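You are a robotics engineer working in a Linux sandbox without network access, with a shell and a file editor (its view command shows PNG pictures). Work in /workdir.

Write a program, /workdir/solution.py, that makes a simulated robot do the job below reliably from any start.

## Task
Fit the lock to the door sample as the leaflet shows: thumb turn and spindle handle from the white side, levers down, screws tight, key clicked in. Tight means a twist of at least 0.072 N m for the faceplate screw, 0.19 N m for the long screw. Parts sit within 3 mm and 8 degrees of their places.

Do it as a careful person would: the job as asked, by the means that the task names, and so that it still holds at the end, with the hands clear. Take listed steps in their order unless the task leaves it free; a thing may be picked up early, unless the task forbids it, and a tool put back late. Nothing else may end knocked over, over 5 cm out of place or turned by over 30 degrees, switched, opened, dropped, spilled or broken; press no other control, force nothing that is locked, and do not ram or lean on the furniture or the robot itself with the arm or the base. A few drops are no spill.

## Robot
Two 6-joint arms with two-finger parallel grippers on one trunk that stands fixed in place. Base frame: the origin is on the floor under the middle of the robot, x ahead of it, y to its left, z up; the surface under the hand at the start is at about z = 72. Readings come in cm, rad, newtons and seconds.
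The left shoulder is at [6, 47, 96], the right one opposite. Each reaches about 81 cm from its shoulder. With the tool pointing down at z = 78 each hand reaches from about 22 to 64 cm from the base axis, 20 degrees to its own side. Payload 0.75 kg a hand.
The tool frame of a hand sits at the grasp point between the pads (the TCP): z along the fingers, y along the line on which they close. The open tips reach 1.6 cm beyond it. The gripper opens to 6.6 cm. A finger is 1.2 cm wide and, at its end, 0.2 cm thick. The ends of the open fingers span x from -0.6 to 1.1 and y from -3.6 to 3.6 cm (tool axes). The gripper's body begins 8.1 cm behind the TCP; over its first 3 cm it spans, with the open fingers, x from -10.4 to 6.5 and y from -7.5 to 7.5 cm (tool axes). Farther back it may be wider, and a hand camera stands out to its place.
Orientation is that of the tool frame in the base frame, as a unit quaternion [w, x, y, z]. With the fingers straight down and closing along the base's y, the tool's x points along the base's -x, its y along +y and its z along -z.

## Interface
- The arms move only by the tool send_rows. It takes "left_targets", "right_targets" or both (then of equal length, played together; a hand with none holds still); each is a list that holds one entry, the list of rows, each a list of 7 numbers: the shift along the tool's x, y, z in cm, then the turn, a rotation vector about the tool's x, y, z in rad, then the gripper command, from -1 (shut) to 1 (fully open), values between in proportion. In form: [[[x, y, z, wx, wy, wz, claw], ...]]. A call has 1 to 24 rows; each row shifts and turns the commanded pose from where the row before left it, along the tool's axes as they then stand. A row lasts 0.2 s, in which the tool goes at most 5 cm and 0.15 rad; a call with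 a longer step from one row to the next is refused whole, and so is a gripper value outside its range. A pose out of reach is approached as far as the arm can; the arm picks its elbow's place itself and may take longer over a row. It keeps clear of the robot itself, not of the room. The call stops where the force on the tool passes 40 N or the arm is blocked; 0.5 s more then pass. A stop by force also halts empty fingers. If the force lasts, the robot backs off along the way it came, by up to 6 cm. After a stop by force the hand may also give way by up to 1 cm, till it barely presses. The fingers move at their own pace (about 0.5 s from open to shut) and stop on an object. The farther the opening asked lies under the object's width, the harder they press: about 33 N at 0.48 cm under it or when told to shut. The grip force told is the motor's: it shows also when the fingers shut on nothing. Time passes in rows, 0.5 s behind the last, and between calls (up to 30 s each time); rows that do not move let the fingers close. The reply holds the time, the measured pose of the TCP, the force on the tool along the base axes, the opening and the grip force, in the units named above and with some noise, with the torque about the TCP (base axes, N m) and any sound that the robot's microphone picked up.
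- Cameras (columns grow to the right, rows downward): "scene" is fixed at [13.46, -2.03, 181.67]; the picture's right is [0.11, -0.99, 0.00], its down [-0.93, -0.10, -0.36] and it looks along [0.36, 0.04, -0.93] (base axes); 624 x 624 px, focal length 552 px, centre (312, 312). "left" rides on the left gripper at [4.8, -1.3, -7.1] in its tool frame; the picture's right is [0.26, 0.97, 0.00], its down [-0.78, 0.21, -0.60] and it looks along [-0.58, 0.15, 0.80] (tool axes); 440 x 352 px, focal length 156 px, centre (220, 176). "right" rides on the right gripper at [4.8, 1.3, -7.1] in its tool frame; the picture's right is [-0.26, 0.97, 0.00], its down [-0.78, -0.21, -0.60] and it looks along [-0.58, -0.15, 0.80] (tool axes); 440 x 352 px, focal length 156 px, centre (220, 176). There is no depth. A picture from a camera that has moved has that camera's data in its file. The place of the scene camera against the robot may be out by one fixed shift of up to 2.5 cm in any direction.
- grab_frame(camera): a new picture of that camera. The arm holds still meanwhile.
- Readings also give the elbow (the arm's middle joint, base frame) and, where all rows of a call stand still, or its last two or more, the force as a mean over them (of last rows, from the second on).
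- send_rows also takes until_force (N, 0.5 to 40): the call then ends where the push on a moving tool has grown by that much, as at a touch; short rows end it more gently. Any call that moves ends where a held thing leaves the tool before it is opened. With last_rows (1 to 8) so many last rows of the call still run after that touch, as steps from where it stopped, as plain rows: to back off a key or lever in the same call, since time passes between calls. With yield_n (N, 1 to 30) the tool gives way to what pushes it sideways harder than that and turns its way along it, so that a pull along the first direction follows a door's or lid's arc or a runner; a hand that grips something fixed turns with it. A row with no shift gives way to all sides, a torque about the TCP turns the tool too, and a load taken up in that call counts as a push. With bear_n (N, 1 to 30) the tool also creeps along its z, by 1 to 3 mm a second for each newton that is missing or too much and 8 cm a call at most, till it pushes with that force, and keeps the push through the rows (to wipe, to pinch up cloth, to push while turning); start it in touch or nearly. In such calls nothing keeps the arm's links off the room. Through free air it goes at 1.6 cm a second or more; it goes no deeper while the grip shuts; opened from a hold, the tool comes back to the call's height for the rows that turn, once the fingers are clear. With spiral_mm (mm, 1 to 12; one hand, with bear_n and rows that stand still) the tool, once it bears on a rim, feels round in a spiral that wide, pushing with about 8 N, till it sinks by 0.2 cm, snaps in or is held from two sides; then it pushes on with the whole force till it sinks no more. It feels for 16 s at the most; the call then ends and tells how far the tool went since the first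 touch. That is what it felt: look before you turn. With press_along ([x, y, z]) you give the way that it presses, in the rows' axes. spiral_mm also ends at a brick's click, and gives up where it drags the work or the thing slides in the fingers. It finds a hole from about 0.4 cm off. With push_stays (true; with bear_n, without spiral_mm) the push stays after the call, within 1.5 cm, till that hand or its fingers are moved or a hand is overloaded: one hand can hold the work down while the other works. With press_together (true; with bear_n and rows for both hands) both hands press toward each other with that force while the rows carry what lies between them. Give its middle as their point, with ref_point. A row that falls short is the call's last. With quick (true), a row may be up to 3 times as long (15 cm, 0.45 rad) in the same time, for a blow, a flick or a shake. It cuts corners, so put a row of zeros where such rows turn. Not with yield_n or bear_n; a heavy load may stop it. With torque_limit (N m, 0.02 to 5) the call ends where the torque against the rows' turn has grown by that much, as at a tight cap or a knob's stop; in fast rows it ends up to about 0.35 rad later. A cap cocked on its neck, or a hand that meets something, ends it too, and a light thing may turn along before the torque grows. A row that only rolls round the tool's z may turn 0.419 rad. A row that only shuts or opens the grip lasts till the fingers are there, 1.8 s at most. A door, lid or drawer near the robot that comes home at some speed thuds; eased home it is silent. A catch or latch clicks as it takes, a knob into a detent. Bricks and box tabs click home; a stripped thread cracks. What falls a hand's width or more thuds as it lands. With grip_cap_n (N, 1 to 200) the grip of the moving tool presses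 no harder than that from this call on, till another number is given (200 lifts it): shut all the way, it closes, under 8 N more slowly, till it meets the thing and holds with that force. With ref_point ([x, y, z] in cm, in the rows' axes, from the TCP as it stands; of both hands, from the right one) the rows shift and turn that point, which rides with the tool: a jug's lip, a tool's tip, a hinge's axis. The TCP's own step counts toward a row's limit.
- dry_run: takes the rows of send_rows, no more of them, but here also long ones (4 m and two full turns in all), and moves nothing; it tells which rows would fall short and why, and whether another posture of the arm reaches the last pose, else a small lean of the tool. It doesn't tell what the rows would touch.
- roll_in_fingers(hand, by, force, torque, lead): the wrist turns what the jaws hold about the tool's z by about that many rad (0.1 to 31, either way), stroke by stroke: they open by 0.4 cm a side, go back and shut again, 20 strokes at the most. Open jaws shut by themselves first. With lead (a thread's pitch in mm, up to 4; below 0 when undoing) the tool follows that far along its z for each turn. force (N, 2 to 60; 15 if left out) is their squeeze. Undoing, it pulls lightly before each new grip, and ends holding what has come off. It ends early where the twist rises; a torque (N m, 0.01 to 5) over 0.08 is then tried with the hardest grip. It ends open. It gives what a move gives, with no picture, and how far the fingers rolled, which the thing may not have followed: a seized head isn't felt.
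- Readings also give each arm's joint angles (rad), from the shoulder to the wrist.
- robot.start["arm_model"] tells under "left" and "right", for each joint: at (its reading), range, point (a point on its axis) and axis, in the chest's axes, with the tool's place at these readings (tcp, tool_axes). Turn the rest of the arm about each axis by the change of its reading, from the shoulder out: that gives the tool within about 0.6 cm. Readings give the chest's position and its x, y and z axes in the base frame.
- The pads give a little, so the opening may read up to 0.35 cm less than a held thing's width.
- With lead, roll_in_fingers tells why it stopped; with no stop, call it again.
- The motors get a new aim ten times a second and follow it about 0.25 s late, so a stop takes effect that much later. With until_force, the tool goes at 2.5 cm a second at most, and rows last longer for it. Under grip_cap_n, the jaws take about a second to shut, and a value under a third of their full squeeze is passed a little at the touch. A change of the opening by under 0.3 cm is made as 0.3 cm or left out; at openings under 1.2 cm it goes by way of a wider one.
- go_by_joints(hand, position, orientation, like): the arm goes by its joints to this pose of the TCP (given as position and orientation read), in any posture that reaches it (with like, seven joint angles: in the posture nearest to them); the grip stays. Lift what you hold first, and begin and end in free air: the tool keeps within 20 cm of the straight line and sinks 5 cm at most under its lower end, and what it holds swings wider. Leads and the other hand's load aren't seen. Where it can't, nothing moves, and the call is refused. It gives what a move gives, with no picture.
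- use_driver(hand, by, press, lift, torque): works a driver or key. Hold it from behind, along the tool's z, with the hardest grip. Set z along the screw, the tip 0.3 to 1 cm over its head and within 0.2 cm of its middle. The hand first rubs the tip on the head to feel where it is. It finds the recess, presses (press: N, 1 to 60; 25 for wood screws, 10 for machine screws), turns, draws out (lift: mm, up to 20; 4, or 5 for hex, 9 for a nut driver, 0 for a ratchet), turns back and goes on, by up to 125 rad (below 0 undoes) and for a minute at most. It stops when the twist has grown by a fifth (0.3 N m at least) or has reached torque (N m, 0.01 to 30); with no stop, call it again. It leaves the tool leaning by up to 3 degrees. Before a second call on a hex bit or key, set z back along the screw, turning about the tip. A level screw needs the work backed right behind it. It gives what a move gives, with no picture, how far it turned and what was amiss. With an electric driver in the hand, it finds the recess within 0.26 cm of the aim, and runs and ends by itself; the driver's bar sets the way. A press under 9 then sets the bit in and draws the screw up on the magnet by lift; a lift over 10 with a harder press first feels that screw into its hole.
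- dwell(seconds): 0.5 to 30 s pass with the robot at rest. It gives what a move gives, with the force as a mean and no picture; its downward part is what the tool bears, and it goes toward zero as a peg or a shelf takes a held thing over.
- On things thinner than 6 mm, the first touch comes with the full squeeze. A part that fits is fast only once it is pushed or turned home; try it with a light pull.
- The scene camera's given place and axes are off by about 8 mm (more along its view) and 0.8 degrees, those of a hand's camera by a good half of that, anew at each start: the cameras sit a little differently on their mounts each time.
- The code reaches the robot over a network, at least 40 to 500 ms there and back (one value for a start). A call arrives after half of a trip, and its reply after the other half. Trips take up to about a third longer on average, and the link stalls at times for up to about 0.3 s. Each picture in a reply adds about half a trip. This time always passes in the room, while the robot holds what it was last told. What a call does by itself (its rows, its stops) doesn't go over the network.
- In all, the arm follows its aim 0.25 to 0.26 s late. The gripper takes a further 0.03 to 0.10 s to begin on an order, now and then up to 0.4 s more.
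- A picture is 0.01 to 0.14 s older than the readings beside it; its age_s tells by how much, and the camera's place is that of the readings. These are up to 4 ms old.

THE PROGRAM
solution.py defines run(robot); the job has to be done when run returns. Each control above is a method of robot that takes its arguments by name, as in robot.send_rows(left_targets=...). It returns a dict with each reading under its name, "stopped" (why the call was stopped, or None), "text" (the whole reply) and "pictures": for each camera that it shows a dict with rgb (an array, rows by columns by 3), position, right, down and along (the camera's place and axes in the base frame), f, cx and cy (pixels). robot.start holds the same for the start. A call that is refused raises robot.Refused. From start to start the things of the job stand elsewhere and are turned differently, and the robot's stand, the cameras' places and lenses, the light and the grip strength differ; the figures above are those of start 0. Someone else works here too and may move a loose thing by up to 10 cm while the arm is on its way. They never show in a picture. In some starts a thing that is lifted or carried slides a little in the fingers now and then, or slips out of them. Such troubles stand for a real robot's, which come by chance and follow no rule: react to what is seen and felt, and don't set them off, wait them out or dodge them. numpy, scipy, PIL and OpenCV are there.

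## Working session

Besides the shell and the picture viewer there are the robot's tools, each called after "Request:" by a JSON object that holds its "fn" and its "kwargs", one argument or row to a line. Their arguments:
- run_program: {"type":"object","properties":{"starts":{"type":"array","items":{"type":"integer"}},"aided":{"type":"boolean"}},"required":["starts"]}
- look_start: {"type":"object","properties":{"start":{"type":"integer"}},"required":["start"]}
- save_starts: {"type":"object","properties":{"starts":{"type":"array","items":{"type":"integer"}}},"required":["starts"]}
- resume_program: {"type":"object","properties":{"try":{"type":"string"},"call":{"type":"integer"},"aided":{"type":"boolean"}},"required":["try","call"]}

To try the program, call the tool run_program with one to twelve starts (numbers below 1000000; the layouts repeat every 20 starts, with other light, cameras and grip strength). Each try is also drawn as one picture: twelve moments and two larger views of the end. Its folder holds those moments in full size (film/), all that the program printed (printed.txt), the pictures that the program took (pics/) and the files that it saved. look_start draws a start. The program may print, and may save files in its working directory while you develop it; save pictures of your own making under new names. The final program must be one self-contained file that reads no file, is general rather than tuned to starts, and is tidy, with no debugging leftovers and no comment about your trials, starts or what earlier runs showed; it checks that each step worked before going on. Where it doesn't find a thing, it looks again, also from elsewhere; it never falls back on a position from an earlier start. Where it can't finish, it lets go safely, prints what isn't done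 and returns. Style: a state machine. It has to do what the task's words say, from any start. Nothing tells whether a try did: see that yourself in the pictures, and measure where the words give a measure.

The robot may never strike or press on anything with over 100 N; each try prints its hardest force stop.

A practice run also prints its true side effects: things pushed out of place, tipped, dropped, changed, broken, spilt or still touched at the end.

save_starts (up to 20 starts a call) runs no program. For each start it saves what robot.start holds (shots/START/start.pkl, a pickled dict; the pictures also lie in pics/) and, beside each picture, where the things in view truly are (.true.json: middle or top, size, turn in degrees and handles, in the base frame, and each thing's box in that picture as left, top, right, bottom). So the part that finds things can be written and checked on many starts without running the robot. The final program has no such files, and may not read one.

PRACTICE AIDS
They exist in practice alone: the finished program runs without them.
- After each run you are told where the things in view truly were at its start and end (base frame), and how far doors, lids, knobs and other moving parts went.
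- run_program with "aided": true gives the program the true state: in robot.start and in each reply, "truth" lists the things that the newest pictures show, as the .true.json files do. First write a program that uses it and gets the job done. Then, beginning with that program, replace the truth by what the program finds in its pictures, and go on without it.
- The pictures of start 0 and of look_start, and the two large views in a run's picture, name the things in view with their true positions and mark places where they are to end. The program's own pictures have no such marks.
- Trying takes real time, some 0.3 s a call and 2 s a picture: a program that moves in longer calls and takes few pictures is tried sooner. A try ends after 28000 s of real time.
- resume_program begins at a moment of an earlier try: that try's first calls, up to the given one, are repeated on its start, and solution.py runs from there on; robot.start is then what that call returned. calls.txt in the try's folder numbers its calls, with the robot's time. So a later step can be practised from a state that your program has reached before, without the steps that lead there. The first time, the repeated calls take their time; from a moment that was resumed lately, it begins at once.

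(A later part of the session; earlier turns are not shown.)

Request:
{"fn": "run_program", "kwargs": {
  "starts": [0,11,18],
  "aided": true
}}

```text
start 0: the program ran to its end; ended at 201 s after 122 calls; force stops 0; side effects: none; picture: runs/008_start0/film.png
truly, at the start (base frame, cm): mortise lock middle [51.9, 18.2, 77.5], turned -72.0 degrees; lock cylinder middle [58.0, 41.4, 74.5], turned -154.0 degrees; spindle handle middle [43.4, 37.2, 72.9], turned 12.0 degrees; socket handle middle [35.9, -19.5, 72.9], turned 26.0 degrees; door key middle [68.4, -18.6, 74.4], turned -98.0 degrees; door sample middle [52.0, 0.0, 81.2], turned -90.0 degrees; lock holder middle [51.9, 18.2, 74.0], turned -72.0 degrees; screw stand middle [49.0, -37.5, 74.2], turned -57.0 degrees; electric cross screwdriver middle [68.3, -35.5, 87.9], turned -77.0 degrees
truly, at the end (base frame, cm): mortise lock middle [51.9, 18.2, 77.5], turned -72.0 degrees; lock cylinder middle [58.0, 41.4, 74.5], turned -154.0 degrees; spindle handle middle [43.4, 37.2, 72.9], turned 12.0 degrees; socket handle middle [35.9, -19.5, 72.9], turned 26.0 degrees; door key middle [68.2, -18.5, 74.4], turned -86.0 degrees; door sample middle [52.0, 0.0, 81.2], turned -90.0 degrees; lock holder middle [51.9, 18.2, 74.0], turned -72.0 degrees; electric cross screwdriver middle [68.3, -35.5, 87.9], turned -77.0 degrees; screw stand middle [49.0, -37.5, 74.2], turned -57.0 degrees; key rest middle [68.3, -18.7, 73.0], turned -98.0 degrees; way bar (green end pushed in: it drives in; red: o middle [67.8, -35.6, 82.8], slid to 0.5 (shut -0.5, open 0.5)
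truly, parts that move: way bar (green end pushed in: it drives in; red: o slides from -5 (shut) to 5 (open) mm: 5 at the start, 5 to 5 on the way, 5 at the end; electric cross screwdriver shaft turns from 0 (shut) to 360 (open) degrees: -0 at the start, -0 to -0 on the way, -0 at the end
no way
no view lock cylinder [0.7, 0, -0.7]
no way
no view mortise lock [0.7, -0.4, -0.6]
no way
no view socket handle [0.6, 0.4, -0.7]
no way
no view screw stand [0.7, 0, -0.7]
no way
no view screw stand [0.8, 0.3, -0.4]
no way
no view electric cross screwdriver [1, 0, -0.2]
no way
no view electric cross screwdriver [0.7, 0.7, -0.3]

start 11: the program ran to its end; ended at 258 s after 127 calls; force stops 0; side effects: none; picture: runs/008_start11/film.png
truly, at the start (base frame, cm): mortise lock middle [42.3, 16.6, 77.5], turned -102.0 degrees; lock cylinder middle [54.2, 43.0, 74.5], turned -178.0 degrees; spindle handle middle [41.7, 34.7, 72.9], turned 2.0 degrees; socket handle middle [47.4, -21.6, 72.9], turned 7.0 degrees; door key middle [67.6, -18.3, 74.4], turned -93.0 degrees; lock holder middle [42.3, 16.6, 74.0], turned -102.0 degrees; door sample middle [52.0, 0.0, 81.2], turned -90.0 degrees; screw stand middle [46.3, -38.6, 74.2], turned -95.0 degrees; cylinder rest middle [54.2, 42.0, 73.0], turned -111.0 degrees; electric cross screwdriver middle [67.1, -33.2, 87.9], turned -109.0 degrees
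truly, at the end (base frame, cm): mortise lock middle [42.3, 16.6, 77.5], turned -102.0 degrees; lock cylinder middle [54.2, 43.0, 74.5], turned -178.0 degrees; spindle handle middle [41.7, 34.7, 72.9], turned 2.0 degrees; socket handle middle [47.4, -21.6, 72.9], turned 7.0 degrees; door key middle [67.6, -18.3, 74.4], turned -93.0 degrees; door sample middle [52.0, 0.0, 81.2], turned -90.0 degrees; lock holder middle [42.3, 16.6, 74.0], turned -102.0 degrees; electric cross screwdriver middle [67.1, -33.2, 87.9], turned -109.0 degrees; key rest middle [67.5, -18.4, 73.0], turned -93.0 degrees; screw stand middle [46.3, -38.5, 74.2], turned -94.0 degrees
truly, parts that move: way bar (green end pushed in: it drives in; red: o slides from -5 (shut) to 5 (open) mm: 5 at the start, 5 to 5 on the way, 5 at the end; electric cross screwdriver shaft turns from 0 (shut) to 360 (open) degrees: -0 at the start, -0 to -0 on the way, -0 at the end
no way
no view lock cylinder [0.7, 0, -0.7]
no way
no view mortise lock [0.7, -0.4, -0.6]
no way
no view socket handle [0.6, 0.4, -0.7]
no way
no view screw stand [0.8, 0.3, -0.4]
no way
no view electric cross screwdriver [1, 0, -0.2]
no way
no view electric cross screwdriver [0.7, 0.7, -0.3]

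start 18: the program ran to its end; ended at 260 s after 128 calls; force stops 0; side effects: none; picture: runs/008_start18/film.png
truly, at the start (base frame, cm): mortise lock middle [53.5, 9.0, 77.5], turned -85.0 degrees; lock cylinder middle [55.5, 34.9, 74.5], turned -165.0 degrees; spindle handle middle [41.2, 26.5, 72.9], turned 11.0 degrees; socket handle middle [44.7, -22.6, 72.9], turned 20.0 degrees; door key middle [58.0, -18.4, 74.4], turned -99.0 degrees; faceplate screw middle [46.1, -31.9, 76.8], turned -103.0 degrees; faceplate screw middle [45.2, -35.8, 76.8], turned -103.0 degrees; long screw middle [44.3, -39.7, 75.4], turned -103.0 degrees; lock holder middle [53.5, 9.0, 74.0], turned -85.0 degrees; door sample middle [57.0, -5.0, 81.2], turned -90.0 degrees; cylinder rest middle [55.8, 33.9, 73.0], turned -98.0 degrees; electric cross screwdriver middle [60.6, -37.3, 87.9], turned -97.0 degrees; screw stand middle [45.2, -35.8, 74.2], turned -103.0 degrees
truly, at the end (base frame, cm): mortise lock middle [53.5, 9.0, 77.5], turned -85.0 degrees; lock cylinder middle [55.5, 34.9, 74.5], turned -111.0 degrees; spindle handle middle [41.2, 26.5, 72.9], turned 11.0 degrees; socket handle middle [44.7, -22.6, 72.9], turned 20.0 degrees; door key middle [58.0, -18.4, 74.4], turned -99.0 degrees; faceplate screw middle [46.1, -31.9, 76.8], turned -103.0 degrees; faceplate screw middle [45.2, -35.8, 76.8], turned -103.0 degrees; long screw middle [44.3, -39.7, 75.4], turned -103.0 degrees; door sample middle [57.0, -5.0, 81.2], turned -90.0 degrees; lock holder middle [53.5, 9.0, 74.0], turned -85.0 degrees; key rest middle [58.0, -18.5, 73.0], turned -99.0 degrees; electric cross screwdriver middle [60.6, -37.3, 87.9], turned -97.0 degrees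; screw stand middle [45.2, -35.8, 74.2], turned -103.0 degrees; way bar (green end pushed in: it drives in; red: o middle [60.2, -37.3, 82.8], slid to 0.5 (shut -0.5, open 0.5); cylinder rest middle [55.8, 33.9, 73.0], turned -98.0 degrees; electric cross screwdriver shaft middle [60.7, -37.3, 77.5], turned to -0.0 degrees (shut 0.0, open 360.0)
truly, parts that move: way bar (green end pushed in: it drives in; red: o slides from -5 (shut) to 5 (open) mm: 5 at the start, 5 to 5 on the way, 5 at the end; electric cross screwdriver shaft turns from 0 (shut) to 360 (open) degrees: -0 at the start, -0 to -0 on the way, -0 at the end
no way
no view lock cylinder [0.7, 0, -0.7]
no way
no view socket handle [0.6, 0.4, -0.7]
no way
no view screw stand [0.8, 0.3, -0.4]
no way
no view electric cross screwdriver [1, 0, -0.2]
no way
no view electric cross screwdriver [0.7, 0.7, -0.3]
```

```bash
cd /workdir; cat > sheet.py <<'E'
import pickle,cv2,numpy as np
def sheet(ims,cols,out='v/a.png',labels=None):
    H=max(i.shape[0] for i in ims);W=max(i.shape[1] for i in ims)
    ims=[cv2.copyMakeBorder(np.ascontiguousarray(i),0,H-i.shape[0],0,W-i.shape[1],0) for i in ims]
    if labels:
        for i,l in zip(ims,labels): cv2.putText(i,str(l),(3,14),0,.5,(255,0,255),1)
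    while len(ims)%cols: ims.append(np.zeros_like(ims[0]))
    cv2.imwrite(out,np.vstack([np.hstack(ims[i:i+cols]) for i in range(0,len(ims),cols)])[:,:,::-1])
def crop(im,x0,y0,x1,y1,s): return cv2.resize(im[y0:y1,x0:x1],None,fx=s,fy=s,interpolation=cv2.INTER_CUBIC)
def load(run): return pickle.load(open(f'runs/{run}/log.pkl','rb'))
E
python3 - <<'E'
from sheet import *
for r in('008_start0','008_start11','008_start18'):
    P=load(r)['pics']; print([(i,p['tag'][:9]) for i,p in enumerate(P) if i>20])
P=load('008_start18')['pics']
I=[i for i,p in enumerate(P) if p['tag'] in('lock cylinder','door key','screw stand')]
sheet([crop(P[i]['rgb'],155,40,285,150,3.8) for i in I],3,'v/a.png',I)
I=[i for i,p in enumerate(P) if p['tag'] in('mortise lock','spindle handle')][:6]
sheet([crop(P[i]['rgb'],80,0,360,210,1.8) for i in I],3,'v/b.png',I)
E
```

```text
[(21, 'lock cyli'), (22, 'lock cyli'), (23, 'lock cyli'), (24, 'spindle h'), (25, 'spindle h'), (26, 'spindle h'), (27, 'mortise l'), (28, 'mortise l'), (29, 'mortise l'), (30, 'door samp'), (31, 'door samp'), (32, 'door key'), (33, 'door key'), (34, 'door key'), (35, 'door key'), (36, 'socket ha'), (37, 'socket ha'), (38, 'screw sta'), (39, 'electric '), (40, 'electric '), (41, 'door samp'), (42, 'door samp'), (43, 'other'), (44, 'other')]
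[(21, 'lock cyli'), (22, 'lock cyli'), (23, 'lock cyli'), (24, 'spindle h'), (25, 'spindle h'), (26, 'spindle h'), (27, 'mortise l'), (28, 'mortise l'), (29, 'mortise l'), (30, 'door samp'), (31, 'door samp'), (32, 'door key'), (33, 'door key'), (34, 'door key'), (35, 'door key'), (36, 'socket ha'), (37, 'socket ha'), (38, 'screw sta'), (39, 'screw sta'), (40, 'electric '), (41, 'electric '), (42, 'door samp'), (43, 'door samp'), (44, 'other'), (45, 'other')]
[(21, 'lock cyli'), (22, 'lock cyli'), (23, 'lock cyli'), (24, 'spindle h'), (25, 'spindle h'), (26, 'spindle h'), (27, 'mortise l'), (28, 'mortise l'), (29, 'mortise l'), (30, 'mortise l'), (31, 'door samp'), (32, 'door samp'), (33, 'door key'), (34, 'door key'), (35, 'door key'), (36, 'door key'), (37, 'socket ha'), (38, 'socket ha'), (39, 'screw sta'), (40, 'screw sta'), (41, 'electric '), (42, 'electric '), (43, 'door samp'), (44, 'door samp'), (45, 'other'), (46, 'other')]
```

View /workdir/v/a.png

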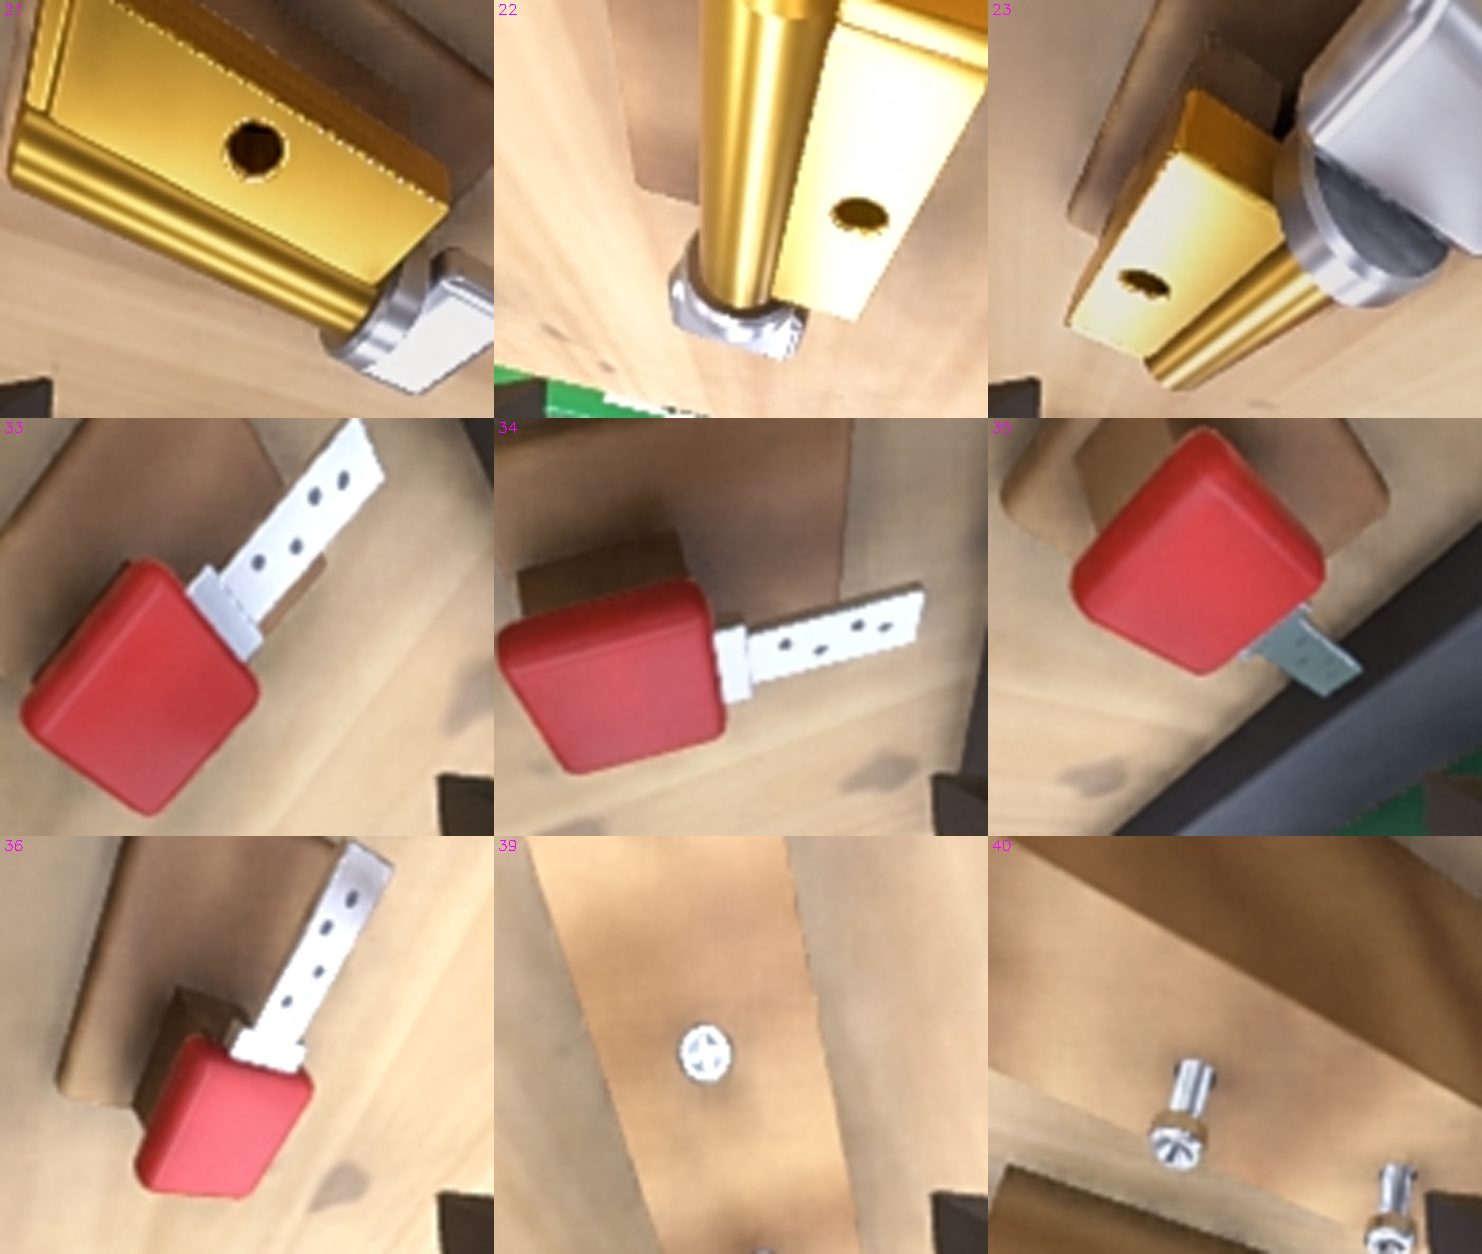

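View /workdir/v/b.png

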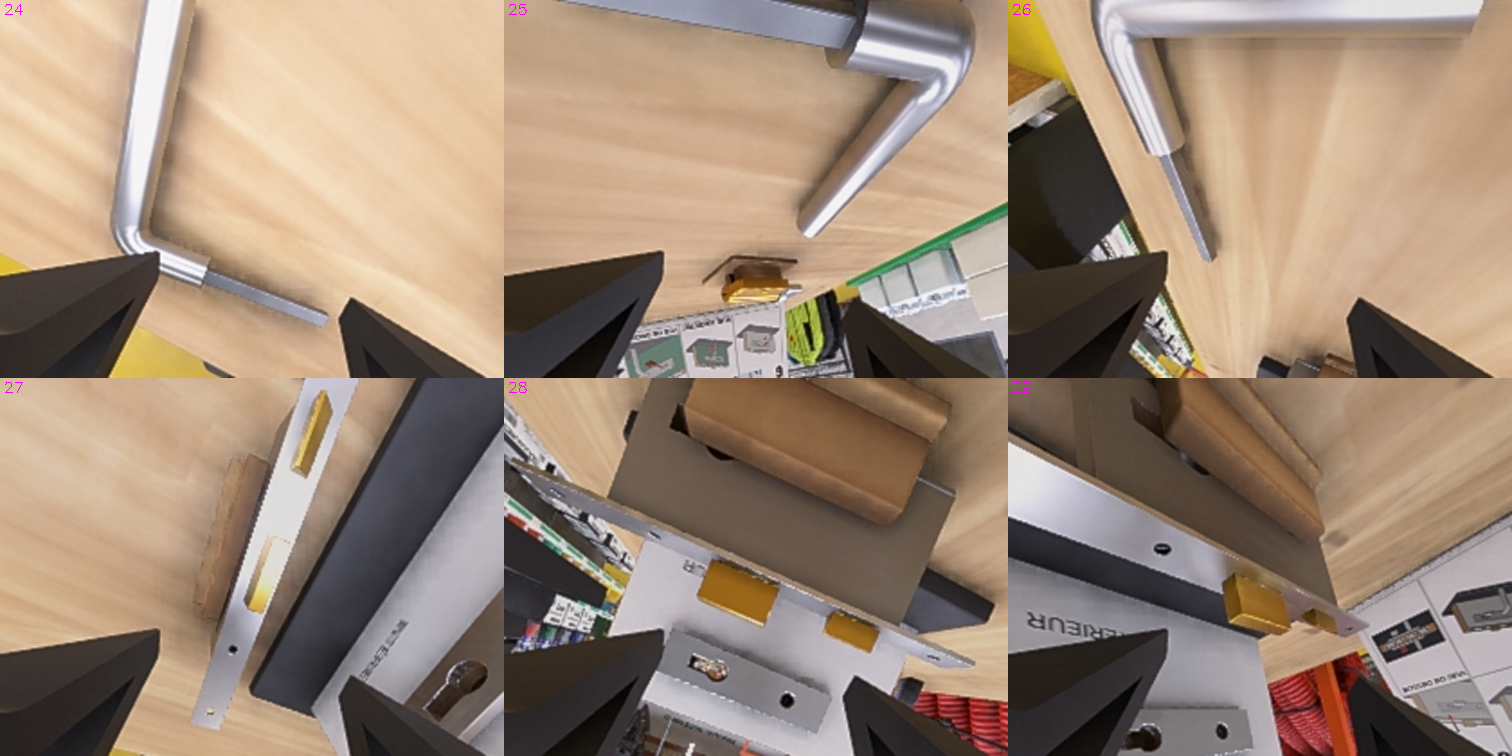

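```bash
cd /workdir; python3 - <<'E'
from sheet import *
P=load('008_start18')['pics']; Q=load('008_start11')['pics']
sheet([P[9]['rgb'],P[11]['rgb'],P[14]['rgb'],P[41]['rgb'],P[42]['rgb'],Q[40]['rgb'],P[38]['rgb'],P[45]['rgb'],P[46]['rgb']],3,'v/a.png')
print([p['last'][p['cam']+'_grip_width'] for p in P[9:21]])
E
```

```text
[6.6, 5.0, 3.5, 2.0, 1.0, 0.0, 6.6, 5.0, 3.5, 2.0, 1.0, 0.0]
```

View /workdir/v/a.png

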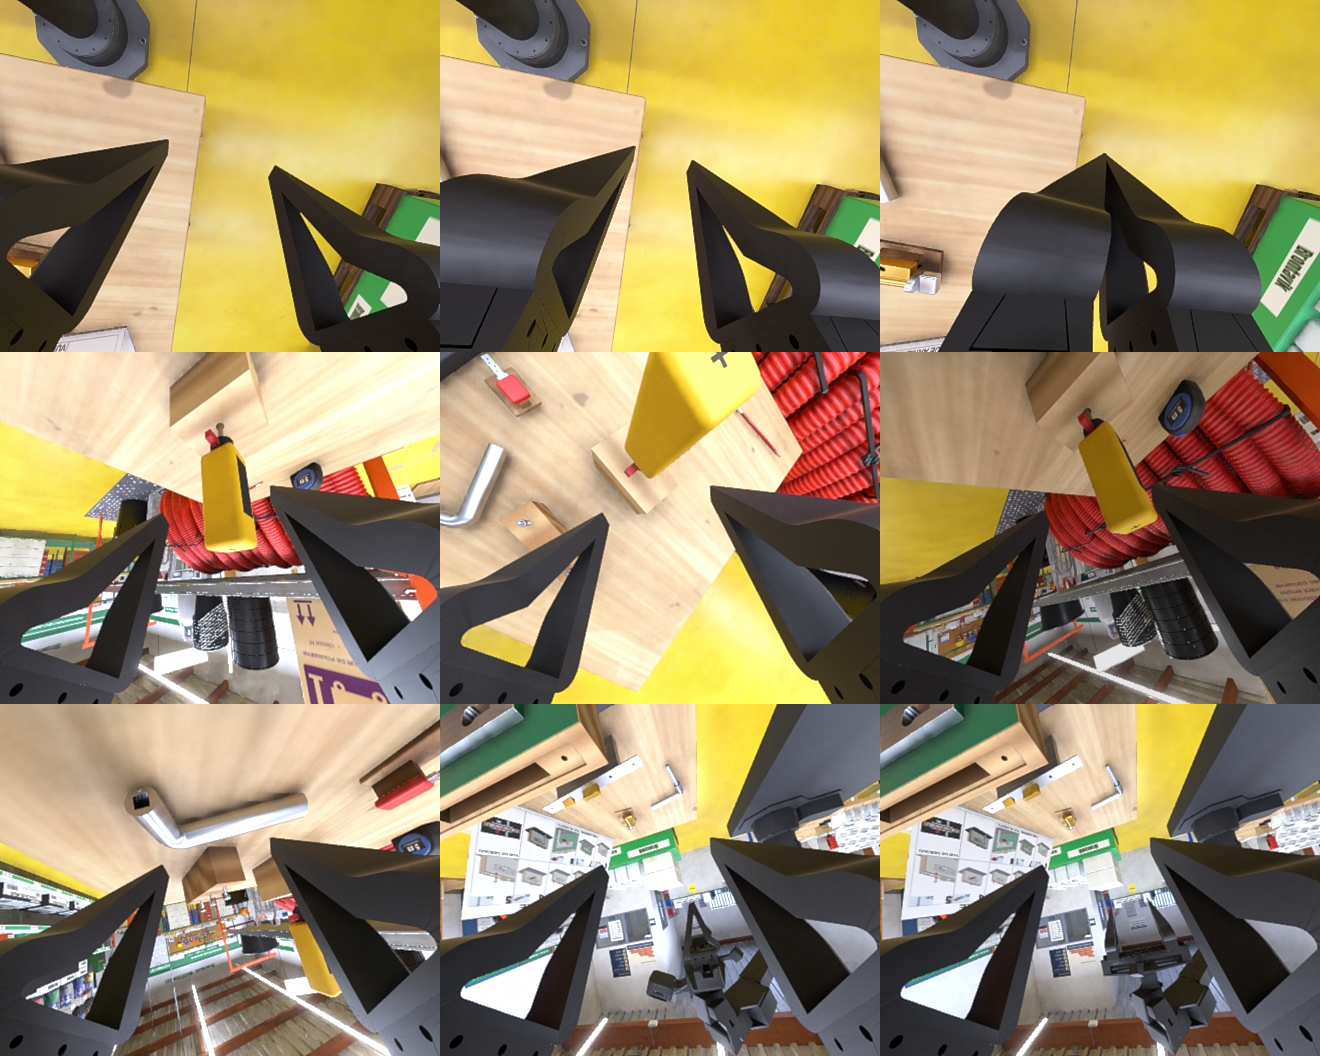

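```bash
cd /workdir; python3 - <<'E'
from sheet import *
P=load('008_start18')['pics']
def g(im):
    im=(255*(im/255.)**.55).astype(np.uint8); im=crop(im,0,120,440,352,3.2)
    for x in range(0,440,20): cv2.line(im,(int(x*3.2),0),(int(x*3.2),6),(255,0,0)); cv2.putText(im,str(x),(int(x*3.2),18),0,.35,(255,0,0))
    for y in range(120,352,20): cv2.line(im,(0,int((y-120)*3.2)),(6,int((y-120)*3.2)),(255,0,0)); cv2.putText(im,str(y),(8,int((y-120)*3.2)+4),0,.35,(255,0,0))
    return im
sheet([g(P[9]['rgb']),g(P[12]['rgb'])],1,'v/a.png')
E
```

```text
(no output)
```

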